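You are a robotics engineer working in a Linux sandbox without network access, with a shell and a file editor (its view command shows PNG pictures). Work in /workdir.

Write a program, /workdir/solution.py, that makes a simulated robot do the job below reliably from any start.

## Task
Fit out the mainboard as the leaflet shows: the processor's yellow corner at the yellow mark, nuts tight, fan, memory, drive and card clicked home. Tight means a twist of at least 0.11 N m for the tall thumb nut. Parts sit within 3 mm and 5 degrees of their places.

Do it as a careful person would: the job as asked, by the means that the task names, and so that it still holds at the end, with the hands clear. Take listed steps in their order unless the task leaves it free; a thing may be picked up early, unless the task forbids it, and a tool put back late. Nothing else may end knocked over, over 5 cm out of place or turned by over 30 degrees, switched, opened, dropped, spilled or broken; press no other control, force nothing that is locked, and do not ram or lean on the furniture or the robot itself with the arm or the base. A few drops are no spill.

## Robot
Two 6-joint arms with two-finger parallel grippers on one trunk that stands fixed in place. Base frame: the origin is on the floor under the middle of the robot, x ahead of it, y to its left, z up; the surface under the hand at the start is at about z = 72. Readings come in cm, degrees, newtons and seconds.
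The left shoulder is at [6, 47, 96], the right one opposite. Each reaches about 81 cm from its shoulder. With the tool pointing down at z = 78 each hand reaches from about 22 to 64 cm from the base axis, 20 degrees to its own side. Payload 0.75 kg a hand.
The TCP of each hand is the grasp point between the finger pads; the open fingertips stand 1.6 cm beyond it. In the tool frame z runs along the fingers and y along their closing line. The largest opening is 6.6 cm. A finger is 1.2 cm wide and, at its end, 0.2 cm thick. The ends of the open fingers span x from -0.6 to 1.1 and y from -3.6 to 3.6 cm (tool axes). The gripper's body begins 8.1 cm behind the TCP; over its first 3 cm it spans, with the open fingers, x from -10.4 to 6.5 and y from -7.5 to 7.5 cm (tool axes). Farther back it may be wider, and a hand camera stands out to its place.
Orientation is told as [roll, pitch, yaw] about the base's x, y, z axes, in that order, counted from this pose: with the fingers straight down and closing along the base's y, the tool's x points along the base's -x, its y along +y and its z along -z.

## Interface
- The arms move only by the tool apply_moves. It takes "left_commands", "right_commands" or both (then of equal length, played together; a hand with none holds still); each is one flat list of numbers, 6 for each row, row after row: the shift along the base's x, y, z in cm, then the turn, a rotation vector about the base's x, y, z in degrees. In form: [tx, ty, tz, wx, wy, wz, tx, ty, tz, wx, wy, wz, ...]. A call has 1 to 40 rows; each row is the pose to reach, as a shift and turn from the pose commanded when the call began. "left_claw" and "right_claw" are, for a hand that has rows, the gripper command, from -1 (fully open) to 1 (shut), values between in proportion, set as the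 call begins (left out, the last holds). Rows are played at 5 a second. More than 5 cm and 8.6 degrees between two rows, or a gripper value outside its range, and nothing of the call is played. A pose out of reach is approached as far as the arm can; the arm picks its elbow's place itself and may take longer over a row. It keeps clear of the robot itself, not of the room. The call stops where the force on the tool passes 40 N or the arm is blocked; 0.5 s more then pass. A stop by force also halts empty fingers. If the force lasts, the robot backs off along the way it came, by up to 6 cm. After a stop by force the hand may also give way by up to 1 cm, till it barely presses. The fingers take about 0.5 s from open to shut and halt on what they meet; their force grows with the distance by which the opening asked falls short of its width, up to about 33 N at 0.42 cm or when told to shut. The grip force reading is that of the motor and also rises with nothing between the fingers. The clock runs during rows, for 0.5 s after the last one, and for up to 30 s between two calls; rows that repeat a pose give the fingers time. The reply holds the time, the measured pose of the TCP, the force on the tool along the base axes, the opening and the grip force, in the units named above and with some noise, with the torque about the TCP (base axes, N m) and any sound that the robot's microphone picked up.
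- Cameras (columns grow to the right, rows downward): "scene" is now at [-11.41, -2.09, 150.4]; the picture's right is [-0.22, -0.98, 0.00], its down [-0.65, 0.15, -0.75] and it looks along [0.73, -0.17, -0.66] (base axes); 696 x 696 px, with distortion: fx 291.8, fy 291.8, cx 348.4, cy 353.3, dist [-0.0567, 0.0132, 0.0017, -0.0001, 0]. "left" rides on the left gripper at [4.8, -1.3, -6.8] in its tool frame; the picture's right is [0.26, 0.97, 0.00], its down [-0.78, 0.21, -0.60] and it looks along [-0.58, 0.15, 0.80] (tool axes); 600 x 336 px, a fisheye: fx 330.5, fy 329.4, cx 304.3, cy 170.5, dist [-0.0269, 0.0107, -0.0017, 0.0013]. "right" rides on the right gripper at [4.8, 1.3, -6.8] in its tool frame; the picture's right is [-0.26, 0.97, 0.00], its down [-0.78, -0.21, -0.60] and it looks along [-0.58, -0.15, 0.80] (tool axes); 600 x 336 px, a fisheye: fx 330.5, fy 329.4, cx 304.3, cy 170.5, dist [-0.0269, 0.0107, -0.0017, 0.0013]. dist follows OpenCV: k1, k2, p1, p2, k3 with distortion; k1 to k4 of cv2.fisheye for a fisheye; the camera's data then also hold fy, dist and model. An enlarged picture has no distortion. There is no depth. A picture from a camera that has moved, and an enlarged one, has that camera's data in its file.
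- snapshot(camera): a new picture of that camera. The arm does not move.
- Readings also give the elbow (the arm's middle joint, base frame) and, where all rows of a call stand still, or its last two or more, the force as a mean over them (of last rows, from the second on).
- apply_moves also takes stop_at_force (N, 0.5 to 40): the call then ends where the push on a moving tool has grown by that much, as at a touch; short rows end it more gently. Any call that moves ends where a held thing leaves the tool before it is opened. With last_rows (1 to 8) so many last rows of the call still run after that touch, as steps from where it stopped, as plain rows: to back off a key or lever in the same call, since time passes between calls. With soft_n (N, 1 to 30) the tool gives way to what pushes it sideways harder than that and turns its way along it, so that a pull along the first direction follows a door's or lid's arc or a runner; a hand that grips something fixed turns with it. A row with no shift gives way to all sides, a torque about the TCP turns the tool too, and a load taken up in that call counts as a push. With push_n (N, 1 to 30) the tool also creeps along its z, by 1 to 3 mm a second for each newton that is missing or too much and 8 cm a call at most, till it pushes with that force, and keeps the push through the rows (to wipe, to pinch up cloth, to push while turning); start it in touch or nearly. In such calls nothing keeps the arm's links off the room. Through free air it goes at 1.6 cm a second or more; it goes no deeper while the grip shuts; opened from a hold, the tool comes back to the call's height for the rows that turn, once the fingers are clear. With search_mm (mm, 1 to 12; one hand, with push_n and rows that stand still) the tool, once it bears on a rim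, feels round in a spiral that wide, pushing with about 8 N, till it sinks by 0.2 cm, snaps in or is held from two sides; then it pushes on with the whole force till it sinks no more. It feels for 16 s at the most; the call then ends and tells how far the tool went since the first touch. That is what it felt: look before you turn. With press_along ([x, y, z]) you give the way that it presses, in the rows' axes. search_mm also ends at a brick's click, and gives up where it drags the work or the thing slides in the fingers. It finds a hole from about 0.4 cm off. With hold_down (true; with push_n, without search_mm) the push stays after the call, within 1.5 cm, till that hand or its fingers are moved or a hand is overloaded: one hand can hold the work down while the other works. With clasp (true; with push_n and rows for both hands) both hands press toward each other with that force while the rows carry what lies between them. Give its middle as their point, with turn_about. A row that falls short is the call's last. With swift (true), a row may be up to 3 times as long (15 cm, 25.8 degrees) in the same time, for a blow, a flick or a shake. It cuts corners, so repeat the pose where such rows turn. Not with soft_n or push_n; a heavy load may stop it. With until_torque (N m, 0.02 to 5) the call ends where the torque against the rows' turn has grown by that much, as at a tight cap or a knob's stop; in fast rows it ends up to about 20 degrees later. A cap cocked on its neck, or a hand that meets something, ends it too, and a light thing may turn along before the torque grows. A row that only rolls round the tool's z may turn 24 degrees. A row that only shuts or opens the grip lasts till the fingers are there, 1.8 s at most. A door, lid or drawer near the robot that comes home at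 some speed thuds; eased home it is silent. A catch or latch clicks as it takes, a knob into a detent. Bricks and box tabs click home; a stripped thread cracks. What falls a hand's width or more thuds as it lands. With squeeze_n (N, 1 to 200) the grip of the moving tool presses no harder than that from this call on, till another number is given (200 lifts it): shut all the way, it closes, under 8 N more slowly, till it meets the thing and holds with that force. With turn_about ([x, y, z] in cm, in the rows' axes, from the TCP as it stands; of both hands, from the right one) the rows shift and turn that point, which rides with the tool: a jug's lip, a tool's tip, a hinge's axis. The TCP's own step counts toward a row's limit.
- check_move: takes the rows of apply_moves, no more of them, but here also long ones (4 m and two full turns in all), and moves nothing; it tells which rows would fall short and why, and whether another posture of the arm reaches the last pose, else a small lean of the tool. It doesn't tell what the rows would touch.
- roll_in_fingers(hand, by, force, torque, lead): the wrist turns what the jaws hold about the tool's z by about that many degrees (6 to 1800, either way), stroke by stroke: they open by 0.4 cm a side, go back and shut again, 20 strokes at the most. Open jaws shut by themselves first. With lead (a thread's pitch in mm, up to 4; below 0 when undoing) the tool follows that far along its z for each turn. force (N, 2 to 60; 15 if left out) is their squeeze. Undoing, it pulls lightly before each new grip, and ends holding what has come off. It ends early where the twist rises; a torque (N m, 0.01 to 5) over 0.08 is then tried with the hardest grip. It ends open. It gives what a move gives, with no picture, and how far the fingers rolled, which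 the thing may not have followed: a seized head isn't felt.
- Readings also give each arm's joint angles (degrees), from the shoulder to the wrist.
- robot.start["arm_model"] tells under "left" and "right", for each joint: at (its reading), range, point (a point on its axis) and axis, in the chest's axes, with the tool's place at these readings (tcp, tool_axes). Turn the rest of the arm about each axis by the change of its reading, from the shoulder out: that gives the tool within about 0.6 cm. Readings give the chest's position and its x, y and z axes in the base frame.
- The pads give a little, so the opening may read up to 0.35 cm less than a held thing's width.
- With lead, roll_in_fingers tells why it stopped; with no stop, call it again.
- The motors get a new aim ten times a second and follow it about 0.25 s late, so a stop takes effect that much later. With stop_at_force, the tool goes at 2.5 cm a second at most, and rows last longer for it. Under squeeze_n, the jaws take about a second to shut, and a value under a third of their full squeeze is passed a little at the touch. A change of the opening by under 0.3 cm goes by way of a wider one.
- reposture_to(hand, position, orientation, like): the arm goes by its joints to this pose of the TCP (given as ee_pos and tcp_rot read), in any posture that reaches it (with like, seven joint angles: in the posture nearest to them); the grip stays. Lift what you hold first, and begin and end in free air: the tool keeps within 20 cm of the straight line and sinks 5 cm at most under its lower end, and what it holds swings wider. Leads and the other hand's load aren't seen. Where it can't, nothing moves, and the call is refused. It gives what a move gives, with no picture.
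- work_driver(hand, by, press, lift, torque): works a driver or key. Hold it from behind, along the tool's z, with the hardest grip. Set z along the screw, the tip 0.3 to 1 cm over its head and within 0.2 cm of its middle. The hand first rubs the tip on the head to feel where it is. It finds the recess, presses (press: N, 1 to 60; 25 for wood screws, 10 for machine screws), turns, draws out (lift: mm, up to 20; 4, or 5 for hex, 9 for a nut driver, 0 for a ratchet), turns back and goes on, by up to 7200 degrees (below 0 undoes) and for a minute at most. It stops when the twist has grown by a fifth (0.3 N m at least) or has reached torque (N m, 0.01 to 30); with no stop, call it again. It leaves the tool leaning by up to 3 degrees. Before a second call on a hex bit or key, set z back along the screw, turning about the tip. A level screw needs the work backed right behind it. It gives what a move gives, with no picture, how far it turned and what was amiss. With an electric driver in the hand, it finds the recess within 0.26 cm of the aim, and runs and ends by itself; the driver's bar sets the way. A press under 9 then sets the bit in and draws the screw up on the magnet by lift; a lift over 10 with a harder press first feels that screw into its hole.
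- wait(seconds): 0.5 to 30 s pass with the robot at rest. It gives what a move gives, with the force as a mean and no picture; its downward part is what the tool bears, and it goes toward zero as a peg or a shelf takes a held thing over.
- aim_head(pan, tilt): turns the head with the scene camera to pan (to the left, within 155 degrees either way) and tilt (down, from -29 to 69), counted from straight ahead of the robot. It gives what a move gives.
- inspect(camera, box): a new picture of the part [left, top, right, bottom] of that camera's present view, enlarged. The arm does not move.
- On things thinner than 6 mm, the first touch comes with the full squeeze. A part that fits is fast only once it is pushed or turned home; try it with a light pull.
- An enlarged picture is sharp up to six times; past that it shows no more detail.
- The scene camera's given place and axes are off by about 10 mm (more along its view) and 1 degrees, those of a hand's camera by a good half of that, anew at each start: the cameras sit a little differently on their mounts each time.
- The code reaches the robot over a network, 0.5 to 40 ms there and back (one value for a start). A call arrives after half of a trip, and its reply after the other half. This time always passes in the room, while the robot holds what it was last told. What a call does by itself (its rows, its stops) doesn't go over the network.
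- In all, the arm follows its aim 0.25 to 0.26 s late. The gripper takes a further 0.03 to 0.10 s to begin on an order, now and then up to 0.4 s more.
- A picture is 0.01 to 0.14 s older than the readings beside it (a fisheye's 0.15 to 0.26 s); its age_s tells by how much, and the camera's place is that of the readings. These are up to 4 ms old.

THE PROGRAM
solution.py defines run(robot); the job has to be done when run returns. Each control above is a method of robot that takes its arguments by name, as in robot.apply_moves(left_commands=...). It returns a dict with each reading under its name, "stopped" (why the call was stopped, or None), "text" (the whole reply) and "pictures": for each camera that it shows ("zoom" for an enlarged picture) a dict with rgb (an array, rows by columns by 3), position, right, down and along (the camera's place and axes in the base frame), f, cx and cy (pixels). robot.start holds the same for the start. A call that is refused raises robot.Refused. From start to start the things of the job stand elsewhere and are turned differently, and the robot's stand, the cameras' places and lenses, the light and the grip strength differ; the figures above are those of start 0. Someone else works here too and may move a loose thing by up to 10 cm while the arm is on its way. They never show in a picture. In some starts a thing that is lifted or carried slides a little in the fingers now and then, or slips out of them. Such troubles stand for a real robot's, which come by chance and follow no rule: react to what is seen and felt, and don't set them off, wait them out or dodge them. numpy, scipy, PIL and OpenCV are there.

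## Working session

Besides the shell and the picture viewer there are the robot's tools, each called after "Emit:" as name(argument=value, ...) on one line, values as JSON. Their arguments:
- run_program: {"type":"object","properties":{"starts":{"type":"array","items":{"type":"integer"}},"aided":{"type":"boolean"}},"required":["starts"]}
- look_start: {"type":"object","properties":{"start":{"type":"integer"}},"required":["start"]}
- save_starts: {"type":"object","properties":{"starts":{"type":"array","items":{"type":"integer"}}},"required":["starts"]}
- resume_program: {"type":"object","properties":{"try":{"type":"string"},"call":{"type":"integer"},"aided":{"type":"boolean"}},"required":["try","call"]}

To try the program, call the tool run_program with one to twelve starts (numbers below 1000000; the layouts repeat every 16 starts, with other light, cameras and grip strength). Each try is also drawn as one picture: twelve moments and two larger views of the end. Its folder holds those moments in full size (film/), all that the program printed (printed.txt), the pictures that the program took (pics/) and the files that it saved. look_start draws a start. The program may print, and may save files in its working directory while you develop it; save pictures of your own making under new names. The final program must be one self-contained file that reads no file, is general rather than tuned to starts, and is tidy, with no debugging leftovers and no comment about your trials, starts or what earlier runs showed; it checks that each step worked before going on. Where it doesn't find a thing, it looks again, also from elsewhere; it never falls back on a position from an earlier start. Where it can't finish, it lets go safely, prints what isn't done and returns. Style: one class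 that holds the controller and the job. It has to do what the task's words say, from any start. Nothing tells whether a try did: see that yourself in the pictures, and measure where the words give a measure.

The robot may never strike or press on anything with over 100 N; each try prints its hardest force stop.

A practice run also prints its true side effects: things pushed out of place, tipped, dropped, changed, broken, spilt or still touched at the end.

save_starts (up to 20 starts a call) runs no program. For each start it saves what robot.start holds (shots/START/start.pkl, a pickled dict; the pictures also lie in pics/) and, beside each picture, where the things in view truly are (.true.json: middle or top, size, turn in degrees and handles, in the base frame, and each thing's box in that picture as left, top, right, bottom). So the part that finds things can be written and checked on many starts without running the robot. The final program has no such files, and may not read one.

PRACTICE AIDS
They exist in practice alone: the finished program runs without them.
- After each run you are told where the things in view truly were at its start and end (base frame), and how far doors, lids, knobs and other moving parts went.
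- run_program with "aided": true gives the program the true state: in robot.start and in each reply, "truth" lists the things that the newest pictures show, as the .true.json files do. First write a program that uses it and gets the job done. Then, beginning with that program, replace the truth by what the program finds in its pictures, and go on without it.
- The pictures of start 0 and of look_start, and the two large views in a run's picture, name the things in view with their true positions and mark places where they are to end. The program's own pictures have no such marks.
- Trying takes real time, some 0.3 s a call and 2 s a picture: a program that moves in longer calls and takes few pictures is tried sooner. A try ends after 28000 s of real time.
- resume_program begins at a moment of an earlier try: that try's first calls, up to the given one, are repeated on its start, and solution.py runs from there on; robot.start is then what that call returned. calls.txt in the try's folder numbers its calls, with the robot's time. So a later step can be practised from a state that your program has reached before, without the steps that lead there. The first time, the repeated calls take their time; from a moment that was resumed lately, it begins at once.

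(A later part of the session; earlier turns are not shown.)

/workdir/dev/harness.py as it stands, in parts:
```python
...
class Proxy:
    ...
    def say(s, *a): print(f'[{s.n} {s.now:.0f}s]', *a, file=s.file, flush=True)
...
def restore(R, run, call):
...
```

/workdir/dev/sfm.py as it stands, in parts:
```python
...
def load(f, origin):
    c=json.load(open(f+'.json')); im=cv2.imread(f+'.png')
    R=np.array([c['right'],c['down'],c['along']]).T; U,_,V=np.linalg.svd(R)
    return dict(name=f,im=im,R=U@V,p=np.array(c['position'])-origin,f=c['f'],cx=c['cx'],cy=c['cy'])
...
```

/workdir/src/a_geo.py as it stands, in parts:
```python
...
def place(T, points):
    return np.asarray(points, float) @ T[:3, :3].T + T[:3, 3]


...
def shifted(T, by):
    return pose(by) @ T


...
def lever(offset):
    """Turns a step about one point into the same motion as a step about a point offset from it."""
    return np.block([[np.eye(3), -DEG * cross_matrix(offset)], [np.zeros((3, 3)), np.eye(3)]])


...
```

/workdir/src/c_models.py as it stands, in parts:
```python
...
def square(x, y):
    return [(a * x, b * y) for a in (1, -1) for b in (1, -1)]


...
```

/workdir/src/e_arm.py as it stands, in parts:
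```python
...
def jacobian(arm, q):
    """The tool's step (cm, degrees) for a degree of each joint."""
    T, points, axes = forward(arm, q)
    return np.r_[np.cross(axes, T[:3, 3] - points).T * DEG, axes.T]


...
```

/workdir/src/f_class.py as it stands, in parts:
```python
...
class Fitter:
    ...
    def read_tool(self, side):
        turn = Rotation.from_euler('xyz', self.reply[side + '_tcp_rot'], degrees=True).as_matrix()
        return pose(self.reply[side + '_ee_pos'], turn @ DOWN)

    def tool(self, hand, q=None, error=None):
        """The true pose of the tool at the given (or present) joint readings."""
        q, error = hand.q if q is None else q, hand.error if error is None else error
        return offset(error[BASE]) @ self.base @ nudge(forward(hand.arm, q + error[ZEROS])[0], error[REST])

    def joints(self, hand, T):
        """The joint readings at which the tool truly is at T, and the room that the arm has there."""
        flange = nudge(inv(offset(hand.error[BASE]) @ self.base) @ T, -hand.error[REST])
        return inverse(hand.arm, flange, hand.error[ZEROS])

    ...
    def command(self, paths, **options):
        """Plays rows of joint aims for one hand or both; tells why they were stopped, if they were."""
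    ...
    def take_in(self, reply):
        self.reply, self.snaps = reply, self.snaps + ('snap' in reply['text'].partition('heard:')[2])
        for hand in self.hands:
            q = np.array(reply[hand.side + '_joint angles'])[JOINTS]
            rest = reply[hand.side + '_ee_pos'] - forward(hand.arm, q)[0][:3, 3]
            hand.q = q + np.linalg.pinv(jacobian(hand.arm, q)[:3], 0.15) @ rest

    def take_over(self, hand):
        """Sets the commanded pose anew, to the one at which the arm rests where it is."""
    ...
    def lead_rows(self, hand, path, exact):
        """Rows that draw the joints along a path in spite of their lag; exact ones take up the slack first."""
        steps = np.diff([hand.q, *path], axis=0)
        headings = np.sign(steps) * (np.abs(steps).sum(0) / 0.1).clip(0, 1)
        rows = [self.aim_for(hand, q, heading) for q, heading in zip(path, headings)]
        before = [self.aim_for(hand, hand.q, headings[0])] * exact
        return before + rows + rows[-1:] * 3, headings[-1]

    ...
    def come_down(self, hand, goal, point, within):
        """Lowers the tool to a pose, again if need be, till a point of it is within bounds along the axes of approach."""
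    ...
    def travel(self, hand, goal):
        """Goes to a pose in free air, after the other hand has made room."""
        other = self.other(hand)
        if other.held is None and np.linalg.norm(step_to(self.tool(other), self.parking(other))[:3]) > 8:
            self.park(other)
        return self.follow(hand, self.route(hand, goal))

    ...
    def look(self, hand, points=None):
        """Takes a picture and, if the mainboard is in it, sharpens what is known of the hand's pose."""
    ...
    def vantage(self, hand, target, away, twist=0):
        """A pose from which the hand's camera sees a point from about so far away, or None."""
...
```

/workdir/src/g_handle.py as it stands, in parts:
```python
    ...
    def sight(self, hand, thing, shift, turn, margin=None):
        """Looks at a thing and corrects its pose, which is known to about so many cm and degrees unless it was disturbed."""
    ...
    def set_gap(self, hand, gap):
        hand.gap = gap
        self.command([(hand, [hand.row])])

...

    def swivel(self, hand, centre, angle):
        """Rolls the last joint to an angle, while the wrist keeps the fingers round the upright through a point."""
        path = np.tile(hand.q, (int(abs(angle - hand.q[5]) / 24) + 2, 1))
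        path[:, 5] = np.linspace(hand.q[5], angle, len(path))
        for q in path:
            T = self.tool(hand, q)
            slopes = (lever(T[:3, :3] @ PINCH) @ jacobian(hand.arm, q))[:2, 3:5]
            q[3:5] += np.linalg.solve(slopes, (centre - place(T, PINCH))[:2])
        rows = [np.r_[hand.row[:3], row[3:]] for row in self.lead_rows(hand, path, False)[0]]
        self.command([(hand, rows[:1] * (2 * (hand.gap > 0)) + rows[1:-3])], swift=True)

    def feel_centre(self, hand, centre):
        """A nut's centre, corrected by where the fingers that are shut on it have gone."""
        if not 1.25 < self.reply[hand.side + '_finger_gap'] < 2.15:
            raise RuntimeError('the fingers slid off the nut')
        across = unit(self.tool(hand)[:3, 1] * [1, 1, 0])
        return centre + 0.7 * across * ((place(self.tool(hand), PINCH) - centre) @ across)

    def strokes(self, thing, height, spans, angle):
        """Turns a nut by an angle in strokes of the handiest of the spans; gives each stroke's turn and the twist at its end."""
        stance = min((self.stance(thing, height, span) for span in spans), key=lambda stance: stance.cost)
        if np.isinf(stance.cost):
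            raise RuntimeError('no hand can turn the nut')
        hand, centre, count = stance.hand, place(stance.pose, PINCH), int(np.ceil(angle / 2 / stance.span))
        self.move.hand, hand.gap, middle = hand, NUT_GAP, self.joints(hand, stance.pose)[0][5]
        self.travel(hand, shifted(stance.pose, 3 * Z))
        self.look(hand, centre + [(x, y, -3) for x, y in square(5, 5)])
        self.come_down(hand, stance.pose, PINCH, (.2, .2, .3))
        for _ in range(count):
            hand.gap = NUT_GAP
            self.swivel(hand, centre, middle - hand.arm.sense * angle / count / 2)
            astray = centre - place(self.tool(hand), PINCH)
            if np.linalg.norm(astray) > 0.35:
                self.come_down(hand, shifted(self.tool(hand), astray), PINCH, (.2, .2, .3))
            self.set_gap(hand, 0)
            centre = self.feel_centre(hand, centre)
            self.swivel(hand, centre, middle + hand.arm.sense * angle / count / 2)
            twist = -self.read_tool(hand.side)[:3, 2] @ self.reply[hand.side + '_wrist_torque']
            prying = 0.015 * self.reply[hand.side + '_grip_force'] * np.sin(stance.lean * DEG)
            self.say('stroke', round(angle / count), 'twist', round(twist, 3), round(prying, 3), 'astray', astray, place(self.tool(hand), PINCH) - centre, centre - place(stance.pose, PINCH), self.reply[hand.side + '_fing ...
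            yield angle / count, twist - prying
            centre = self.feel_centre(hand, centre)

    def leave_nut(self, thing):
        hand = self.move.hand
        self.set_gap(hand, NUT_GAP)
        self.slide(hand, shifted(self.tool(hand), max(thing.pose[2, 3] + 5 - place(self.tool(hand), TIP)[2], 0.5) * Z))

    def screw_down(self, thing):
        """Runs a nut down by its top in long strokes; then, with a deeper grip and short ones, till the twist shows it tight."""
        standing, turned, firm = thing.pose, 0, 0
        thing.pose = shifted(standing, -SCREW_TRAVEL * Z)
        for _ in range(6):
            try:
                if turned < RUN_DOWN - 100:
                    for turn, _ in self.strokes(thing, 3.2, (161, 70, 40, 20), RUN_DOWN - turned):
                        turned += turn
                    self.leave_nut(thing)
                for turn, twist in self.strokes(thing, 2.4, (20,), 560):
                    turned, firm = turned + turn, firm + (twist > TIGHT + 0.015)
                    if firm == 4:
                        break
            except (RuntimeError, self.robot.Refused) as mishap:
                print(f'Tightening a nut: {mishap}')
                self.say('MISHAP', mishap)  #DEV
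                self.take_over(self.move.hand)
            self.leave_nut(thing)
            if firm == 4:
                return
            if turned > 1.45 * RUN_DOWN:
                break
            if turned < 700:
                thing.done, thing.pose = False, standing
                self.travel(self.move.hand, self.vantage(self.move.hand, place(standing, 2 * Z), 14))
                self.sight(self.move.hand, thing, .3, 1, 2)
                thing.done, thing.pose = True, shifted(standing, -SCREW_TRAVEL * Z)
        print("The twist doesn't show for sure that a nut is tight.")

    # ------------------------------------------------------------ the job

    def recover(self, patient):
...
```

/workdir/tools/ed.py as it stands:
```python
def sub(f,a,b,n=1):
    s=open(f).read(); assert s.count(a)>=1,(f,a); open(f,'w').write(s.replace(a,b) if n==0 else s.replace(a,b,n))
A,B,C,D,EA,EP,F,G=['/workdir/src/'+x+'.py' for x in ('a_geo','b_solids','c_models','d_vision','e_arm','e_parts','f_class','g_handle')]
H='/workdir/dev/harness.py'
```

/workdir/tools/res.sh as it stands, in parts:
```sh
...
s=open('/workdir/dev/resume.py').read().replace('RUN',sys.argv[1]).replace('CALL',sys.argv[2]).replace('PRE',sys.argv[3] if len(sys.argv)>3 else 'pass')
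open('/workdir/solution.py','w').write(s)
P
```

```bash
cd /workdir; grep -v "    follow" runs/035*/log.txt | grep -v learn | cut -c1-200 | head -34; echo; grep -v "    follow" runs/033*/log.txt | grep -v learn | cut -c1-200 | head -30
```

```text
[126 251s] stance left 3 0.3260175969615865
[136 271s] stroke 168 twist 0.026 0.67 astray [-0.   -0.02 -0.14] [-0.13  0.13  0.1 ] [0.06] 1.51 23.1 
[139 279s] stroke 168 twist 0.051 0.97 astray [ 0.08 -0.18 -0.02] [-0.13  0.1   0.03] [0.02] 1.52 23.0 
[143 289s] stroke 168 twist 0.052 0.68 astray [-0.25 -0.05 -0.27] [ 0.03  0.03 -0.09] [0.04] 1.52 22.9 
[146 297s] stroke 168 twist -0.008 0.48 astray [-0.   -0.07 -0.04] [-0.03  0.06  0.03] [0.05] 1.52 23.2 
[149 306s] stroke 168 twist 0.043 0.48 astray [-0.   -0.02 -0.13] [-0.02  0.04  0.13] [0.01] 1.49 22.9 
[152 314s] stroke 168 twist -0.002 0.68 astray [ 0.   -0.01 -0.23] [-0.02  0.07  0.25] [0.04] 1.47 23.6 
[158 326s] stroke 100 twist -0.013 0.76 astray [-0.02  0.05 -0.31] [-0.03  0.03  0.07] [0.06] 1.52 22.8 
[166 339s] stroke 42 twist 0.048 0.55 astray [-0.2   0.12 -0.17] [ 0.02 -0.04  0.01] [-0.02] 1.51 23.0 
[169 342s] ([45.8, 2.4, 78.4], 144.0)
[169 342s] checkpoint near
[182 361s] grip [-0.09  0.06  1.52] 1.52 23.4 [-0.02 -0.01  0.01]
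[184 363s] step -16 [0.05 0.06] 0.055 0.1 1.52 
[187 365s] step -12 [0.08 0.03] 0.056 0.2 1.52 ([45.8, 2.4, 78.4], 138.0)
[189 367s] step -8 [0.   0.02] 0.012 0.3 1.52 
[192 369s] step -4 [0.03 0.02] 0.026 0.2 1.52 ([45.8, 2.4, 78.4], 130.0)
[194 371s] step 0 [ 0.02 -0.01] 0.004 0.1 1.52 
[197 373s] step 4 [0.04 0.01] 0.025 -0.0 1.46 ([45.8, 2.4, 78.4], 122.0)
[199 375s] step 8 [0.04 0.05] 0.048 0.2 1.46 
[202 377s] step 12 [0.06 0.06] 0.064 0.3 1.46 ([45.8, 2.4, 78.4], 115.0)
[204 379s] step 16 [0.04 0.04] 0.038 0.1 1.46 
[207 381s] step 20 [ 0.01 -0.  ] 0.006 0.1 1.46 ([45.8, 2.4, 78.4], 107.0)
[213 388s] grip [-0.11 -0.04  2.11] 1.49 23.3 [-0.01 -0.   -0.05]
[215 389s] step -16 [0.05 0.07] 0.062 0.2 1.49 
[218 392s] step -12 [0.05 0.02] 0.032 0.3 1.49 ([45.8, 2.4, 78.4], 104.0)
[220 394s] step -8 [0.04 0.05] 0.046 0.2 1.49 
[223 396s] step -4 [-0.03  0.01] -0.011 -0.0 1.49 ([45.8, 2.4, 78.4], 96.0)
[225 397s] step 0 [0.04 0.03] 0.031 0.2 1.49 
[228 399s] step 4 [0.06 0.09] 0.077 0.2 1.49 ([45.8, 2.4, 78.4], 88.0)
[230 401s] step 8 [0.1  0.07] 0.088 0.2 1.49 
[233 403s] step 12 [0.04 0.01] 0.027 0.1 1.49 ([45.8, 2.4, 78.4], 80.0)
[235 405s] step 16 [0.04 0.01] 0.026 0.1 1.49 
[238 407s] step 20 [0.02 0.05] 0.034 0.2 1.49 ([45.8, 2.4, 78.4], 72.0)
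[244 414s] grip [-0.11 -0.11  2.35] 1.5 22.5 [-0.01  0.01 -0.02]

[126 251s] stance left 5 0.35397344616446663
[139 272s] stroke 168 336 0.034 [-0.03 -0.04 -0.04] [-0.18  0.07  0.  ] 1.56 6.2 ([45.9, 2.3, 78.8], -74.0)
[144 281s] stroke 168 672 0.004 [-0.06 -0.04 -0.05] [-0.07 -0.01  0.29] 1.54 5.9 ([45.9, 2.3, 78.7], -45.0)
[149 290s] stroke 168 1008 -0.024 [-0.03 -0.07 -0.02] [-0.06 -0.03  0.21] 1.54 5.9 ([45.9, 2.3, 78.6], -14.0)
[159 308s] stroke 168 1344 0.01 [ 0.   -0.05 -0.06] [-0.14  0.04 -0.37] 1.52 5.6 ([45.9, 2.3, 78.6], 15.0)
[164 317s] stroke 168 1680 0.039 [-0.02 -0.06 -0.07] [-0.02 -0.02 -0.14] 1.55 6.1 ([45.9, 2.3, 78.5], 43.0)
[169 326s] stroke 168 2016 0.022 [ 0.   -0.01 -0.03] [-0.07 -0.    0.04] 1.54 5.3 ([45.9, 2.3, 78.5], 74.0)
[174 334s] stroke 168 2352 0.003 [-0.04 -0.08 -0.08] [-0.03 -0.05  0.12] 1.54 5.2 ([45.9, 2.3, 78.4], 105.0)
[179 344s] stroke 168 2688 0.053 [-0.03 -0.07 -0.02] [ 0.05 -0.09  0.26] 1.55 6.6 ([45.9, 2.3, 78.4], 32.0)
[187 358s] stroke 168 3024 0.032 [-0.03 -0.03 -0.02] [-0.25  0.08  0.13] 1.52 5.0 ([46.1, 2.1, 78.4], 23.0)
[190 366s] apply_moves ['stopped in row 9 (left hand): the held thing left the tool; the commanded pose is now the measured one']
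[191 367s] took over [-0.13  0.05 -0.09 -0.08  0.18  0.5 ]
[194 369s] stroke 168 3360 0.042 [-0.04 -0.02 -0.06] [ 0.87 -0.01  0.71] 1.38 0.0 ([45.3, 2.9, 78.4], 24.0)
[197 372s] sight nut True [(0.58, 0.05), (0.48, 0.04)] 368 [-0.02 -0.02 -0.04  0.77 -0.67  1.7 ]
[197 372s] checkpoint seated
[197 372s] clear [-0.12 -0.12 -0.12 -0.    0.26  0.51  0.76  0.66  0.41  0.18 -0.01 -0.12 -0.12 -0.12 -0.12 -0.12 -0.1  -0.12 -0.12 -0.05  0.17  0.34  0.55  0.77  0.97  0.97  0.74  0.52  0.34  0.14 -0
 -0.12 -0.1  -0.12] [46, 56, 66, 76, 86, 96, 106, 116, 126, 136, 146, 156, 166, -184, -174, -164, -154, -144, -134, -124, -114, -104, -94, -84, -74, -64, -54, -44, -34, -24, -14, -4, 6, 16, 26, 36] [9
[197 372s] k 24
[210 392s] grip [-0.08 -0.05  2.06] 1.5 23.2 [-0.04  0.02 -0.  ] ([45.3, 2.9, 78.4], 25.0)
[214 395s] step -15 [-0.05 -0.02 -0.02] -0.029 -0.2 [-15.8, 17.7, -1.4] 1.46 ([45.3, 2.9, 78.4], 25.0)
[218 398s] step -10 [-0.06 -0.03 -0.05] -0.046 -0.1 [8.6, -10.3, 0.8] 1.46 ([45.3, 2.9, 78.4], 25.0)
[222 401s] step -5 [-0.07 -0.05 -0.06] -0.064 -0.2 [-4.2, 3.1, -0.3] 1.46 ([45.3, 2.9, 78.4], 24.0)
[226 404s] step 0 [-0.18 -0.11 -0.06] -0.118 -0.5 [-8.4, 7.7, 0.1] 1.47 ([45.3, 2.9, 78.4], 23.0)
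[230 406s] step 5 [-0.14 -0.07 -0.04] -0.085 -0.3 [-12.5, 12.8, 0.5] 1.5 ([45.3, 2.9, 78.4], 21.0)
[234 409s] step 10 [-0.13 -0.04 -0.08] -0.081 -0.3 [-18.0, 19.6, 0.9] 1.51 ([45.3, 2.9, 78.4], 21.0)
[238 412s] step 15 [-0.09 -0.1  -0.08] -0.09 -0.4 [11.1, -13.7, 2.2] 1.51 ([45.3, 2.9, 78.4], 21.0)
[242 415s] step 20 [-0.04 -0.03 -0.04] -0.04 -0.1 [-13.0, 14.8, 0.6] 1.49 ([45.3, 2.9, 78.4], 21.0)
[248 420s] grip [-0.07 -0.26  2.37] 1.53 22.9 [0.07 0.03 0.04] ([45.3, 2.8, 78.4], 21.0)
[252 423s] step -15 [-0.09 -0.1  -0.05] -0.078 -0.5 [0.1, -0.5, -0.4] 1.53 ([45.3, 2.8, 78.4], 20.0)
[256 426s] step -10 [-0.06 -0.04 -0.07] -0.055 -0.1 [10.8, -15.6, 1.4] 1.47 ([45.3, 2.8, 78.4], 20.0)
```

```bash
cd /workdir; cat > solution.py <<'E'
exec(open('/workdir/dev/harness.py').read())
def stroke(self, hand, centre, middle, span, limit, thing, rate=8):
    hand.gap = NUT_GAP
    self.swivel(hand, centre, middle - hand.arm.sense * span)
    self.set_gap(hand, 0)
    centre = self.feel_centre(hand, centre)
    angle = middle + hand.arm.sense * span; q0 = hand.q[5]
    path = np.tile(hand.q, (int(abs(angle - hand.q[5]) / rate) + 2, 1))
    path[:, 5] = np.linspace(hand.q[5], angle, len(path))
    for q in path:
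        T = self.tool(hand, q)
        slopes = (lever(T[:3, :3] @ PINCH) @ jacobian(hand.arm, q))[:2, 3:5]
        q[3:5] += np.linalg.solve(slopes, (centre - place(T, PINCH))[:2])
    rows = [np.r_[hand.row[:3], row[3:]] for row in self.lead_rows(hand, path, False)[0]]
    stopped = self.command([(hand, rows[1:-3])], until_torque=limit)
    twist = -self.read_tool(hand.side)[:3, 2] @ self.reply[hand.side + '_wrist_torque']
    self.say('T', limit, bool(stopped), round(hand.q[5] - q0), round(twist, 3), place(self.tool(hand), PINCH) - centre, self.reply[hand.side + '_finger_gap'], self.nut_truth(thing))
    return bool(stopped), self.feel_centre(hand, centre)
def go(self, thing, height):
    stance = self.stance(thing, height, 20)
    hand, centre = stance.hand, place(stance.pose, PINCH)
    self.move.hand, hand.gap, middle = hand, NUT_GAP, self.joints(hand, stance.pose)[0][5]
    self.travel(hand, shifted(stance.pose, 3 * Z))
    self.look(hand, centre + [(x, y, -3) for x, y in square(5, 5)])
    self.come_down(hand, stance.pose, PINCH, (.2, .2, .15))
    return hand, centre, middle
def run(robot):
    R=Proxy(robot); R.watch=True; f=self=restore(R,'031',126); thing=f.move.thing
    try:
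        thing.pose = shifted(thing.pose, -SCREW_TRAVEL * Z)
        for _ in f.strokes(thing,3.2,(161,),2250): pass
        f.leave_nut(thing)
        hand, centre, middle = go(f, thing, 2.4)
        n = 0
        for k in range(12):
            s, centre = stroke(f, hand, centre, middle, 20, .06, thing); n += s
            if n == 2: break
        for lim in (.09, .11, .13, .15, .18, .21, .25):
            for k in range(2): s, centre = stroke(f, hand, centre, middle, 20, lim, thing)
        for height in (2.9, 3.3):
            f.leave_nut(thing); hand, centre, middle = go(f, thing, height)
            for lim in (.09, .12, .15, .18):
                s, centre = stroke(f, hand, centre, middle, 20, lim, thing)
        f.leave_nut(thing); hand, centre, middle = go(f, thing, 2.6)
        for tq in (.11, .15, .25):
            f.take_in(R.roll_in_fingers(hand=hand.side, by=90, torque=tq, lead=.7, force=30)); f.say(f.nut_truth(thing))
    except Exception: R.say(traceback.format_exc()); print(traceback.format_exc())
    pickle.dump(R.log,open('log.pkl','wb'))
E
```

```text
(no output)
```

Emit:
resume_program(try="031_start3", call=126, aided=true)

```text
start 3: the program ran to its end; ended at 554 s after 161 calls; force stops 0; side effects: mb nut0 is still touched; picture: runs/038_start3/film.png
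truly, at the start (base frame, cm): processor middle [37.0, 16.0, 74.4], turned -90.0 degrees; finned heatsink middle [45.8, 36.6, 74.5], turned -30.0 degrees; tall thumb nut middle [32.5, 12.5, 75.1], turned 167.0 degrees; tall thumb nut middle [25.2, 19.0, 73.9], turned 167.0 degrees; tall thumb nut middle [31.6, 25.9, 75.1], turned 144.0 degrees; tall thumb nut middle [33.0, 37.1, 73.9], turned -74.0 degrees; white heatsink fan middle [45.5, 16.0, 73.9], turned -90.0 degrees; red memory stick middle [29.9, -26.5, 75.0], turned 180.0 degrees; red memory stick middle [34.9, -26.5, 75.0], turned 180.0 degrees; plug-in drive middle [32.5, -38.0, 75.0], turned -90.0 degrees; graphics card middle [43.8, -27.0, 76.7], turned -90.0 degrees; test mainboard middle [40.3, -3.0, 75.6], turned -90.0 degrees; blue kit board middle [38.5, -3.0, 73.2], turned -90.0 degrees; mainboard leaflet middle [64.3, 7.6, 85.7], turned -89.0 degrees
truly, at the end (base frame, cm): finned heatsink middle [43.0, -1.4, 77.5], turned 90.0 degrees; tall thumb nut middle [46.0, 2.4, 78.4], turned -6.0 degrees; tall thumb nut middle [25.2, 19.0, 73.9], turned 167.0 degrees; tall thumb nut middle [31.6, 25.9, 75.1], turned 144.0 degrees; tall thumb nut middle [33.0, 37.1, 73.9], turned -74.0 degrees; white heatsink fan middle [45.5, 16.0, 73.9], turned -90.0 degrees; red memory stick middle [29.9, -26.5, 75.0], turned 180.0 degrees; red memory stick middle [34.9, -26.5, 75.0], turned 180.0 degrees; plug-in drive middle [32.5, -38.0, 75.0], turned -90.0 degrees; graphics card middle [43.8, -27.0, 76.7], turned -90.0 degrees; test mainboard middle [40.4, -2.9, 75.6], turned -90.0 degrees; blue kit board middle [38.5, -3.0, 73.2], turned -90.0 degrees; mainboard leaflet middle [64.3, 7.6, 85.7], turned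 -89.0 degrees; laptop battery middle [28.0, -64.0, 72.8], turned -89.0 degrees; solid state drive middle [37.0, -60.0, 72.7], turned -92.0 degrees; blue parts tray middle [32.5, -71.0, 72.9], turned -90.0 degrees
```

```bash
cd /workdir; grep -v "    follow" runs/038*/log.txt | grep -v "took over" | cut -c1-250 | head -90; cat runs/038*/printed.txt
```

```text
[126 251s] stance 161 left [135   9 180] 2.4 [50. 54. 54. -2. 61. -0.]
[128 258s] learn 0.66 1535 [-0.    0.05 -0.02 -0.28 -0.09 -0.19]
[132 267s] stroke 321 twist 0.022 0.054 astray [ 0.08  0.06 -0.2 ] [-0.03 -0.05  0.34] [-0.05 -0.02  0.  ] 1.51 23.1 
[136 277s] stroke 321 twist 0.024 0.054 astray [ 0.13 -0.03 -0.35] [-0.02 -0.02  0.15] [-0.05 -0.05  0.  ] 1.5 22.9 
[139 285s] stroke 321 twist 0.017 0.054 astray [ 0.12  0.02 -0.13] [-0.04 -0.02  0.11] [-0.06 -0.06  0.  ] 1.53 22.9 
[142 293s] stroke 321 twist 0.019 0.054 astray [ 0.01  0.06 -0.17] [-0.   -0.01  0.14] [-0.06 -0.08  0.  ] 1.55 23.2 
[145 301s] stroke 321 twist 0.018 0.054 astray [ 0.01 -0.04 -0.16] [-0.01 -0.    0.18] [-0.07 -0.09  0.  ] 1.53 22.8 
[148 309s] stroke 321 twist 0.024 0.053 astray [-0.04  0.04 -0.3 ] [ 0.03 -0.01  0.31] [-0.06 -0.09  0.  ] 1.52 22.6 
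[151 317s] stroke 321 twist 0.017 0.054 astray [ 0.03 -0.02 -0.29] [0.03 0.02 0.31] [-0.07 -0.1   0.  ] 1.53 23.2 
[153 320s] stance 20 left [120   9 144] 9.2 [ 49.  55.  55.   0.  59. -53.]
[155 325s] learn 0.72 4134 [-0.12  0.14  0.05  0.5   0.83  0.14]
[161 335s] T 0.06 False -40 0.009 [ 0.06 -0.03  0.06] 1.53 ([45.9, 2.3, 78.4], 75.0)
[165 340s] T 0.06 False -40 0.112 [ 0.06  0.03 -0.06] 1.55 ([45.9, 2.3, 78.4], 37.0)
[168 344s] apply_moves ['stopped in row 4 (left hand): the torque grew by the amount asked; the commanded pose is now the measured one']
[170 344s] T 0.06 True -20 0.054 [ 0.02 -0.05 -0.17] 1.47 ([45.9, 2.3, 78.4], 17.0)
[173 348s] apply_moves ['stopped in row 3 (left hand): the torque grew by the amount asked; the commanded pose is now the measured one']
[175 349s] T 0.06 True -14 -0.003 [ 0.   -0.12 -0.15] 1.49 ([45.9, 2.3, 78.4], 15.0)
[178 353s] apply_moves ['stopped in row 6 (left hand): the torque grew by the amount asked; the commanded pose is now the measured one']
[180 354s] T 0.09 True -26 -0.052 [ 0.02 -0.   -0.19] 1.49 ([45.9, 2.3, 78.4], 8.0)
[183 358s] apply_moves ['stopped in row 5 (left hand): the torque grew by the amount asked; the commanded pose is now the measured one']
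[185 359s] T 0.09 True -23 -0.006 [ 0.03  0.11 -0.11] 1.51 ([45.9, 2.3, 78.4], 7.0)
[189 364s] T 0.11 False -40 0.088 [ 0.05 -0.01 -0.16] 1.5 ([45.9, 2.3, 78.4], 4.0)
[193 369s] T 0.11 False -40 0.108 [-0.01 -0.1  -0.28] 1.52 ([45.9, 2.3, 78.4], 3.0)
[197 374s] T 0.13 False -40 0.076 [-0.01 -0.07 -0.23] 1.5 ([45.9, 2.3, 78.4], 1.0)
[201 379s] T 0.13 False -40 0.185 [ 0.02 -0.04 -0.24] 1.52 ([45.9, 2.3, 78.4], 0.0)
[205 384s] T 0.15 False -40 0.217 [ 0.05  0.02 -0.26] 1.51 ([45.9, 2.3, 78.4], -2.0)
[209 389s] T 0.15 False -40 0.148 [ 0.   -0.03 -0.24] 1.55 ([46.0, 2.3, 78.4], -3.0)
[213 393s] T 0.18 False -39 0.158 [-0.01 -0.04 -0.23] 1.51 ([46.0, 2.3, 78.4], -4.0)
[217 398s] T 0.18 False -40 0.19 [-0.01 -0.07 -0.24] 1.48 ([46.0, 2.3, 78.4], -5.0)
[221 403s] T 0.21 False -39 0.173 [ 0.02  0.03 -0.16] 1.52 ([46.0, 2.3, 78.4], -6.0)
[225 408s] T 0.21 False -39 0.236 [-0.01 -0.07 -0.09] 1.51 ([46.1, 2.3, 78.4], -7.0)
[229 413s] T 0.25 False -40 0.147 [ 0.02  0.02 -0.08] 1.53 ([46.1, 2.3, 78.4], -8.0)
[233 417s] T 0.25 False -40 0.131 [ 0.04 -0.01 -0.27] 1.49 ([46.1, 2.3, 78.4], -9.0)
[235 421s] stance 20 left [120   9 144] 9.3 [ 49.  55.  53.   1.  62. -53.]
[237 423s] learn 0.74 4128 [ 0.29  0.05  0.03  0.   -0.35 -0.62]
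[241 430s] apply_moves ['stopped in row 4 (left hand): the torque grew by the amount asked; the commanded pose is now the measured one']
[243 430s] T 0.09 True -13 -0.039 [-0.04 -0.02  0.11] 1.49 ([46.1, 2.3, 78.4], -9.0)
[247 436s] T 0.12 False -40 0.183 [0.1  0.11 0.1 ] 1.56 ([46.1, 2.3, 78.4], -10.0)
[251 440s] T 0.15 False -40 0.098 [-0.04 -0.14  0.15] 1.57 ([46.1, 2.3, 78.4], -10.0)
[255 445s] T 0.18 False -39 0.198 [-0.   -0.09  0.32] 1.56 ([46.1, 2.3, 78.4], -11.0)
[257 448s] stance 20 left [135  12 180] 9.1 [50. 52. 58. -3. 56. -1.]
[259 452s] learn 0.63 1666 [ 0.06  0.14  0.01  0.35 -0.12 -0.35]
[264 459s] T 0.09 False -39 0.214 [0.02 0.06 0.07] 1.53 ([46.1, 2.3, 78.4], -11.0)
[268 463s] T 0.12 False -40 0.179 [0.02 0.05 0.1 ] 1.49 ([46.1, 2.3, 78.4], -12.0)
[272 468s] T 0.15 False -40 0.167 [-0.02  0.06  0.1 ] 1.54 ([46.1, 2.3, 78.4], -13.0)
[276 472s] T 0.18 False -39 0.14 [-0.02  0.1   0.13] 1.49 ([46.1, 2.3, 78.4], -13.0)
[278 475s] stance 20 left [120   9 144] 9.3 [ 49.  55.  53.   0.  61. -53.]
[280 478s] learn 0.75 4269 [ 0.16 -0.02  0.03 -0.    0.28 -0.3 ]
[282 497s] roll_in_fingers ['fingers rolled: 73.0', 'strokes: 2', 'stopped: the twist at the wrist rose to the torque asked for']
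[283 497s] ([46.1, 2.4, 78.4], -14.0)
[284 530s] roll_in_fingers ['fingers rolled: 10.0', 'strokes: 4', 'stopped: the arm has no room for the strokes']
[285 530s] ([46.0, 2.4, 78.4], -7.0)
[286 554s] roll_in_fingers ['fingers rolled: 3.0', 'strokes: 3', 'stopped: the arm has no room for the strokes']
[287 554s] ([46.0, 2.4, 78.4], -6.0)
```

```bash
cd /workdir; export OMP_NUM_THREADS=1 OPENBLAS_NUM_THREADS=1
cat > /tmp/e.py <<'E'
exec(open('/workdir/tools/ed.py').read())
sub(G,'''    def swivel(self, hand, centre, angle):
        """Rolls the last joint to an angle, while the wrist keeps the fingers round the upright through a point."""
        path = np.tile(hand.q, (int(abs(angle - hand.q[5]) / 24) + 2, 1))
''','''    def swivel(self, hand, centre, angle, step=24):
        """Rolls the last joint to an angle, while the wrist keeps the fingers round the upright through a point."""
        path = np.tile(hand.q, (int(abs(angle - hand.q[5]) / step) + 2, 1))
''')
sub(G,'''self.swivel(hand, centre, middle + hand.arm.sense * angle / count / 2)''','''self.swivel(hand, centre, middle + hand.arm.sense * angle / count / 2, step)''')
sub(G,'''    def strokes(self, thing, height, spans, angle):
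        """Turns a nut by an angle in strokes of the handiest of the spans; gives each stroke's turn and the twist at its end."""''',
'''    def strokes(self, thing, height, spans, angle, step):
        """Turns a nut by an angle, in strokes of the handiest of the spans and by so many degrees a row.

        For each stroke it gives the hand's roll, how far a free nut follows that, and the twist at the end."""''')
sub(G,'''            yield angle / count, twist - prying
''','''            yield angle / count, angle / count * np.cos(stance.lean * DEG), twist - prying
''')
sub(G,'prying = 0.015 *','prying = 0.013 *')
s=open(G).read(); a=s.index('    def screw_down'); b=s.index('    # ------------------------------------------------------------ the job')
s=s[:a]+'''    def screw_down(self, thing):
        """Runs a nut down by its top in long strokes; then, with a deeper grip and short ones, till the twist shows it tight."""
        standing, rolled, turned, twists, tight = thing.pose, 0, 0, [], False
        thing.pose = shifted(standing, -SCREW_TRAVEL * Z)
        for _ in range(7):
            try:
                if rolled < RUN_DOWN - 100:
                    for roll, turn, _ in self.strokes(thing, 3.2, (161, 70, 40, 20), RUN_DOWN - rolled, 24):
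                        rolled, turned = rolled + roll, turned + turn
                    self.leave_nut(thing)
                for _, turn, twist in self.strokes(thing, 2.5, (20,), 640, 7):
                    turned, twists = turned + turn, twists[-7:] + [twist]
                    tight = turned > RUN_DOWN + 560 and np.mean(twists) > TIGHT
                    if tight:
                        break
            except (RuntimeError, self.robot.Refused) as mishap:
                print(f'Tightening a nut: {mishap}')
                self.say('MISHAP', mishap)  #DEV
                self.take_over(self.move.hand)
            self.leave_nut(thing)
            if tight or turned > RUN_DOWN + 1100:
                break
            if turned < 700:
                thing.done, thing.pose = False, standing
                self.travel(self.move.hand, self.vantage(self.move.hand, place(standing, 2 * Z), 14))
                self.sight(self.move.hand, thing, .3, 1, 2)
                thing.done, thing.pose = True, shifted(standing, -SCREW_TRAVEL * Z)
        self.say('tight', tight, turned, np.round(twists, 2))  #DEV
        if not tight:
            print("The twist doesn't show for sure that a nut is tight.")

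'''+s[b:]
open(G,'w').write(s)
E
python /tmp/e.py
python - <<'E'
s=open('/workdir/solution.py').read(); s=s[:s.index('def run(')]
s+='''def run(robot):
    R=Proxy(robot); R.watch=True; f=self=restore(R,'031',126); thing=f.move.thing
    try:
        f.least_lean=30; f.screw_down(thing); f.least_lean=0
        hand, centre, middle = go(f, thing, 2.5)
        for lim in (.06,.09,.09,.11,.3,.3,.3,.3): s, centre = stroke(f, hand, centre, middle, 20, lim, thing)
        f.leave_nut(thing)
    except Exception: R.say(traceback.format_exc()); print(traceback.format_exc())
    pickle.dump(R.log,open('log.pkl','wb'))
'''
open('/workdir/solution.py','w').write(s)
E
```

```text
(no output)
```

Emit:
resume_program(try="031_start3", call=126, aided=true)

```text
start 3: the program ran to its end; ended at 602 s after 279 calls; force stops 0; side effects: none; picture: runs/039_start3/film.png
truly, at the start (base frame, cm): processor middle [37.0, 16.0, 74.4], turned -90.0 degrees; finned heatsink middle [45.8, 36.6, 74.5], turned -30.0 degrees; tall thumb nut middle [32.5, 12.5, 75.1], turned 167.0 degrees; tall thumb nut middle [25.2, 19.0, 73.9], turned 167.0 degrees; tall thumb nut middle [31.6, 25.9, 75.1], turned 144.0 degrees; tall thumb nut middle [33.0, 37.1, 73.9], turned -74.0 degrees; white heatsink fan middle [45.5, 16.0, 73.9], turned -90.0 degrees; red memory stick middle [29.9, -26.5, 75.0], turned 180.0 degrees; red memory stick middle [34.9, -26.5, 75.0], turned 180.0 degrees; plug-in drive middle [32.5, -38.0, 75.0], turned -90.0 degrees; graphics card middle [43.8, -27.0, 76.7], turned -90.0 degrees; test mainboard middle [40.3, -3.0, 75.6], turned -90.0 degrees; blue kit board middle [38.5, -3.0, 73.2], turned -90.0 degrees; mainboard leaflet middle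 [64.3, 7.6, 85.7], turned -89.0 degrees
truly, at the end (base frame, cm): finned heatsink middle [42.6, -1.0, 77.5], turned 93.0 degrees; tall thumb nut middle [45.5, 2.9, 78.4], turned -1.0 degrees; tall thumb nut middle [25.2, 19.0, 73.9], turned 167.0 degrees; tall thumb nut middle [31.6, 25.9, 75.1], turned 144.0 degrees; tall thumb nut middle [33.0, 37.1, 73.9], turned -74.0 degrees; white heatsink fan middle [45.5, 16.0, 73.9], turned -90.0 degrees; red memory stick middle [29.9, -26.5, 75.0], turned -180.0 degrees; red memory stick middle [34.9, -26.5, 75.0], turned -180.0 degrees; plug-in drive middle [32.5, -38.0, 75.0], turned -90.0 degrees; graphics card middle [43.8, -27.0, 76.7], turned -90.0 degrees; test mainboard middle [40.1, -2.6, 75.6], turned -88.0 degrees; blue kit board middle [38.5, -3.0, 73.2], turned -90.0 degrees; mainboard leaflet middle [64.3, 7.6, 85.7], turned -89.0 degrees; laptop battery middle [28.0, -64.0, 72.8], turned -89.0 degrees; solid state drive middle [37.0, -60.0, 72.7], turned -92.0 degrees; blue parts tray middle [32.5, -71.0, 72.9], turned -90.0 degrees
The twist doesn't show for sure that a nut is tight.
```

```bash
cd /workdir; grep -v "    follow" runs/039*/log.txt | grep -v "took over" | cut -c1-250 | head -90; cat runs/039*/printed.txt
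```

```text
[126 251s] stance 161 left [ 90  30 264] 5.5 [42. 48. 71. 31. 42. 10.]
[126 251s] stance 70 left [ 90  30 180] 6.7 [ 42.  48.  71.  31.  42. -74.]
[126 251s] stance 40 left [90 30  0] 8.4 [ 42.  48.  71.  31.  42. 106.]
[126 251s] stance 20 left [ 90  30 180] 12.1 [ 42.  48.  71.  31.  42. -74.]
[128 257s] learn 0.68 2753 [-0.04  0.11 -0.14  0.05 -0.2  -0.24]
[135 272s] stroke 321 twist 0.191 0.148 astray [0.26 0.   0.09] [ 0.04 -0.03  0.05] [-0.1  -0.18  0.  ] 1.86 22.8 
[138 280s] stroke 321 twist 0.139 0.15 astray [ 0.08 -0.27  0.08] [0.04 0.06 0.08] [-0.1  -0.21  0.  ] 1.9 23.1 
[141 288s] stroke 321 twist 0.122 0.15 astray [ 0.01 -0.2  -0.04] [0.09 0.04 0.09] [-0.11 -0.18  0.  ] 1.88 23.1 
[144 296s] stroke 321 twist 0.037 0.148 astray [-0.11 -0.18 -0.11] [0.17 0.14 0.04] [-0.1  -0.15  0.  ] 1.92 22.8 
[147 304s] stroke 321 twist 0.138 0.148 astray [-0.02 -0.09 -0.13] [ 0.05  0.1  -0.  ] [-0.1  -0.07  0.  ] 1.87 22.8 
[150 312s] stroke 321 twist 0.134 0.15 astray [-0.08 -0.12  0.02] [-0.04  0.01 -0.05] [-0.12 -0.02  0.  ] 1.87 23.1 
[153 320s] stroke 321 twist 0.122 0.15 astray [ 0.05 -0.19  0.08] [ 0.02  0.03 -0.11] [-0.12  0.    0.  ] 1.88 23.1 
[155 324s] stance 20 left [ 90  30 168] 12.4 [ 42.  49.  72.  32.  41. -87.]
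[157 327s] learn 0.7 2454 [-0.2   0.25 -0.15  0.01  0.53  0.32]
[164 337s] stroke 40 twist 0.264 0.149 astray [ 0.   -0.01  0.06] [ 0.2   0.13 -0.06] [-0.05 -0.01  0.  ] 1.49 23.0 ([45.7, 2.7, 78.4], 21.0)
[168 341s] stroke 40 twist 0.212 0.149 astray [-0.09  0.04 -0.08] [0.03 0.05 0.01] [-0.09 -0.06  0.  ] 1.55 23.0 ([45.6, 2.7, 78.4], -10.0)
[172 345s] stroke 40 twist 0.194 0.147 astray [-0.04  0.02 -0.04] [ 0.04 -0.04  0.02] [-0.16 -0.07  0.  ] 1.58 22.6 ([45.6, 2.8, 78.4], -40.0)
[176 349s] stroke 40 twist 0.2 0.151 astray [-0.08  0.01 -0.03] [ 0.03 -0.03  0.02] [-0.16 -0.09  0.  ] 1.56 23.3 ([45.6, 2.8, 78.4], -70.0)
[180 353s] stroke 40 twist 0.265 0.152 astray [ 0.   -0.07  0.01] [0.01 0.02 0.07] [-0.17 -0.1   0.  ] 1.58 23.4 ([45.6, 2.8, 78.4], -101.0)
[184 357s] stroke 40 twist 0.233 0.148 astray [-0.11  0.03 -0.17] [-0.02 -0.04  0.17] [-0.17 -0.1   0.  ] 1.59 22.8 ([45.6, 2.8, 78.4], -132.0)
[188 361s] stroke 40 twist 0.152 0.149 astray [-0.    0.08 -0.16] [ 0.   -0.04  0.17] [-0.17 -0.1   0.  ] 1.57 23.0 ([45.6, 2.8, 78.4], -162.0)
[192 365s] stroke 40 twist 0.125 0.148 astray [ 0.01  0.04 -0.18] [-0.06 -0.07  0.18] [-0.16 -0.11  0.  ] 1.59 22.8 ([45.6, 2.8, 78.4], 168.0)
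[196 369s] stroke 40 twist 0.122 0.149 astray [-0.01  0.02 -0.16] [ 0.01 -0.02  0.17] [-0.17 -0.1   0.  ] 1.58 23.0 ([45.6, 2.8, 78.4], 138.0)
[200 373s] stroke 40 twist 0.155 0.15 astray [ 0.05  0.03 -0.17] [-0.01 -0.02  0.16] [-0.17 -0.1   0.  ] 1.59 23.1 ([45.6, 2.8, 78.4], 107.0)
[204 378s] stroke 40 twist 0.126 0.149 astray [ 0.07 -0.02 -0.15] [-0.    0.03  0.21] [-0.16 -0.1   0.  ] 1.6 22.9 ([45.6, 2.8, 78.4], 76.0)
[208 382s] stroke 40 twist 0.155 0.151 astray [ 0.06  0.01 -0.22] [0.01 0.04 0.24] [-0.18 -0.1   0.  ] 1.57 23.3 ([45.6, 2.8, 78.4], 48.0)
[212 386s] stroke 40 twist 0.282 0.149 astray [ 0.03 -0.01 -0.22] [-0.03 -0.03  0.26] [-0.19 -0.1   0.  ] 1.6 23.0 ([45.6, 2.8, 78.4], 28.0)
[216 390s] stroke 40 twist 0.29 0.149 astray [ 0.04  0.01 -0.26] [-0.06 -0.07  0.32] [-0.18 -0.09  0.  ] 1.64 23.0 ([45.6, 2.8, 78.4], 24.0)
[220 394s] stroke 40 twist 0.189 0.148 astray [ 0.07  0.   -0.28] [-0.07 -0.05  0.3 ] [-0.2  -0.08  0.  ] 1.6 22.7 ([45.6, 2.8, 78.4], 22.0)
[224 403s] stroke 40 twist 0.32 0.146 astray [ 0.16  0.05 -0.24] [0.09 0.09 0.18] [-0.36 -0.09  0.  ] 1.58 22.5 ([45.5, 2.8, 78.4], 20.0)
[226 406s] stance 20 left [ 90  30 168] 12.3 [ 42.  49.  72.  32.  41. -86.]
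[228 408s] learn 0.7 2539 [-0.07 -0.01  0.08 -0.47  0.08  0.82]
[233 414s] stroke 40 twist 0.236 0.15 astray [-0.1   0.03 -0.02] [ 0.15  0.1  -0.05] [-0.09 -0.01  0.  ] 1.54 23.1 ([45.5, 2.8, 78.4], 20.0)
[237 418s] stroke 40 twist 0.273 0.149 astray [-0.1  -0.04 -0.04] [ 0.09  0.1  -0.  ] [-0.1  -0.05  0.  ] 1.57 22.9 ([45.5, 2.9, 78.4], 19.0)
[241 422s] stroke 40 twist 0.306 0.152 astray [-0.08  0.05 -0.11] [0.04 0.02 0.07] [-0.13 -0.06  0.  ] 1.6 23.4 ([45.5, 2.9, 78.4], 19.0)
[245 427s] stroke 40 twist 0.214 0.151 astray [-0.03 -0.02 -0.08] [0.06 0.07 0.1 ] [-0.11 -0.07  0.  ] 1.61 23.3 ([45.5, 2.9, 78.4], 18.0)
[249 431s] stroke 40 twist 0.199 0.148 astray [-0.03  0.01 -0.15] [0.07 0.11 0.12] [-0.11 -0.08  0.  ] 1.61 22.7 ([45.5, 2.9, 78.4], 17.0)
[253 435s] stroke 40 twist 0.248 0.149 astray [-0.02  0.04 -0.19] [-0.02  0.01  0.19] [-0.12 -0.09  0.  ] 1.59 22.9 ([45.5, 2.9, 78.4], 17.0)
[257 439s] stroke 40 twist 0.189 0.151 astray [-0.06  0.01 -0.18] [0.02 0.04 0.16] [-0.11 -0.08  0.  ] 1.56 23.3 ([45.5, 2.9, 78.4], 17.0)
[261 443s] stroke 40 twist 0.29 0.151 astray [-0.06  0.04 -0.22] [0.02 0.03 0.14] [-0.11 -0.08  0.  ] 1.59 23.3 ([45.5, 2.9, 78.4], 16.0)
[265 447s] stroke 40 twist 0.282 0.15 astray [ 0.05 -0.01 -0.17] [ 0.   -0.02  0.2 ] [-0.13 -0.08  0.  ] 1.57 23.1 ([45.5, 2.9, 78.4], 16.0)
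[269 451s] stroke 40 twist 0.28 0.148 astray [ 0.01 -0.05 -0.16] [0.03 0.06 0.18] [-0.13 -0.09  0.  ] 1.62 22.7 ([45.5, 2.9, 78.4], 15.0)
[273 455s] stroke 40 twist 0.111 0.148 astray [-0.12  0.02 -0.24] [0.03 0.08 0.19] [-0.11 -0.08  0.  ] 1.62 22.8 ([45.5, 2.9, 78.4], 15.0)
[277 459s] stroke 40 twist 0.263 0.151 astray [-0.1   0.03 -0.25] [-0.01 -0.06  0.23] [-0.12 -0.08  0.  ] 1.61 23.3 ([45.5, 2.9, 78.4], 14.0)
[281 463s] stroke 40 twist 0.175 0.153 astray [ 0.01  0.01 -0.23] [0.02 0.02 0.21] [-0.1  -0.08  0.  ] 1.58 23.6 ([45.5, 2.9, 78.4], 14.0)
[285 467s] stroke 40 twist 0.155 0.148 astray [-0.02  0.01 -0.23] [-0.06 -0.08  0.28] [-0.1  -0.09  0.  ] 1.6 22.8 ([45.5, 2.9, 78.4], 14.0)
[289 471s] stroke 40 twist 0.278 0.153 astray [-0.17  0.04 -0.28] [-0.01 -0.02  0.22] [-0.1  -0.08  0.  ] 1.61 23.5 ([45.5, 2.9, 78.4], 13.0)
[293 475s] stroke 40 twist 0.258 0.147 astray [-0.07  0.03 -0.24] [0.03 0.08 0.19] [-0.08 -0.08  0.  ] 1.63 22.6 ([45.5, 2.9, 78.4], 13.0)
[295 479s] stance 20 left [ 90  30 168] 12.3 [ 42.  48.  74.  33.  40. -87.]
[297 481s] learn 0.72 2669 [-0.04  0.13 -0.08  0.13  0.03  0.14]
[302 487s] stroke 40 twist 0.346 0.148 astray [-0.05 -0.06  0.11] [ 0.32  0.28 -0.15] [-0.08 -0.01  0.  ] 1.51 22.8 ([45.5, 2.9, 78.4], 11.0)
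[306 491s] stroke 40 twist 0.189 0.15 astray [ 0.03 -0.11  0.06] [ 0.19  0.19 -0.01] [-0.09 -0.07  0.  ] 1.58 23.1 ([45.5, 2.9, 78.4], 10.0)
[310 495s] stroke 40 twist 0.135 0.151 astray [ 0.17  0.1  -0.12] [-0.01 -0.14  0.14] [-0.1  -0.11  0.  ] 1.6 23.3 ([45.5, 2.9, 78.4], 10.0)
[314 500s] stroke 40 twist 0.302 0.15 astray [-0.17  0.03 -0.17] [0.05 0.02 0.12] [-0.1  -0.13  0.  ] 1.57 23.1 ([45.5, 2.9, 78.4], 9.0)
[318 504s] stroke 40 twist 0.173 0.15 astray [-0.03  0.04 -0.17] [0.06 0.07 0.13] [-0.1  -0.14  0.  ] 1.62 23.1 ([45.5, 2.9, 78.4], 9.0)
[322 508s] stroke 40 twist 0.165 0.154 astray [-0.06 -0.02 -0.17] [0.04 0.08 0.18] [-0.11 -0.15  0.  ] 1.62 23.7 ([45.5, 2.9, 78.4], 8.0)
[326 512s] stroke 40 twist 0.273 0.147 astray [ 0.14 -0.03 -0.2 ] [0.03 0.06 0.24] [-0.12 -0.15  0.  ] 1.6 22.6 ([45.5, 2.9, 78.4], 8.0)
[330 516s] stroke 40 twist 0.282 0.15 astray [ 0.16 -0.03 -0.26] [0.01 0.04 0.26] [-0.13 -0.16  0.  ] 1.64 23.1 ([45.5, 2.9, 78.4], 8.0)
[334 520s] stroke 40 twist 0.144 0.15 astray [ 0.1   0.   -0.25] [0.04 0.03 0.22] [-0.16 -0.16  0.  ] 1.62 23.1 ([45.5, 2.9, 78.4], 7.0)
[338 524s] stroke 40 twist 0.323 0.153 astray [ 0.01 -0.02 -0.23] [-0.04 -0.07  0.26] [-0.15 -0.16  0.  ] 1.58 23.5 ([45.5, 2.9, 78.4], 7.0)
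[342 528s] stroke 40 twist 0.177 0.149 astray [-0.   -0.   -0.21] [0.01 0.   0.23] [-0.15 -0.16  0.  ] 1.61 22.9 ([45.5, 2.9, 78.4], 7.0)
[346 532s] stroke 40 twist 0.196 0.148 astray [-0.05 -0.02 -0.26] [-0.02  0.01  0.29] [-0.14 -0.16  0.  ] 1.62 22.7 ([45.5, 2.9, 78.4], 6.0)
[350 536s] stroke 40 twist 0.298 0.151 astray [ 0.08 -0.03 -0.29] [-0.05  0.02  0.29] [-0.14 -0.16  0.  ] 1.64 23.2 ([45.5, 2.9, 78.4], 6.0)
[354 540s] stroke 40 twist 0.179 0.15 astray [-0.05  0.02 -0.28] [-0.05 -0.05  0.29] [-0.15 -0.14  0.  ] 1.66 23.1 ([45.5, 2.9, 78.4], 6.0)
[358 544s] stroke 40 twist 0.325 0.152 astray [-0.01  0.05 -0.25] [-0.03 -0.05  0.28] [-0.15 -0.13  0.  ] 1.63 23.4 ([45.5, 2.9, 78.4], 5.0)
[362 548s] stroke 40 twist 0.215 0.149 astray [ 0.1   0.01 -0.24] [0.02 0.02 0.21] [-0.17 -0.13  0.  ] 1.64 22.9 ([45.5, 2.9, 78.4], 5.0)
[364 551s] tight False 3611.3259337811164 [-0.01  0.17  0.03  0.05  0.15  0.03  0.17  0.07]
[364 551s] stance 20 left [120   9 144] 9.1 [ 49.  54.  56.   1.  59. -53.]
[366 554s] learn 0.52 3088 [ 0.04 -0.04 -0.24  0.12  0.59  0.78]
[372 565s] apply_moves ['stopped in row 6 (left hand): the torque grew by the amount asked; the commanded pose is now the measured one']
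[374 566s] T 0.06 True -33 -0.058 [-0.31 -0.17 -0.02] 1.45 ([45.6, 2.9, 78.4], 2.0)
[378 571s] T 0.09 False -40 0.088 [-0.22 -0.04  0.01] 1.47 ([45.5, 2.9, 78.4], 1.0)
[382 575s] T 0.09 False -40 0.15 [-0.16 -0.02 -0.07] 1.5 ([45.5, 2.9, 78.4], 1.0)
[385 580s] apply_moves ['stopped in row 6 (left hand): the torque grew by the amount asked; the commanded pose is now the measured one']
[387 581s] T 0.11 True -32 0.012 [-0.11  0.02  0.05] 1.48 ([45.5, 2.9, 78.4], 0.0)
[391 585s] T 0.3 False -39 0.139 [-0.15 -0.12  0.07] 1.5 ([45.5, 2.9, 78.4], 0.0)
[395 590s] T 0.3 False -39 0.057 [-0.06  0.02  0.14] 1.52 ([45.5, 2.9, 78.4], -1.0)
[399 594s] T 0.3 False -40 0.12 [-0.04  0.05  0.2 ] 1.51 ([45.5, 2.9, 78.4], -1.0)
[403 598s] T 0.3 False -39 0.17 [-0.02  0.04  0.2 ] 1.46 ([45.5, 2.9, 78.4], -1.0)
The twist doesn't show for sure that a nut is tight.
```

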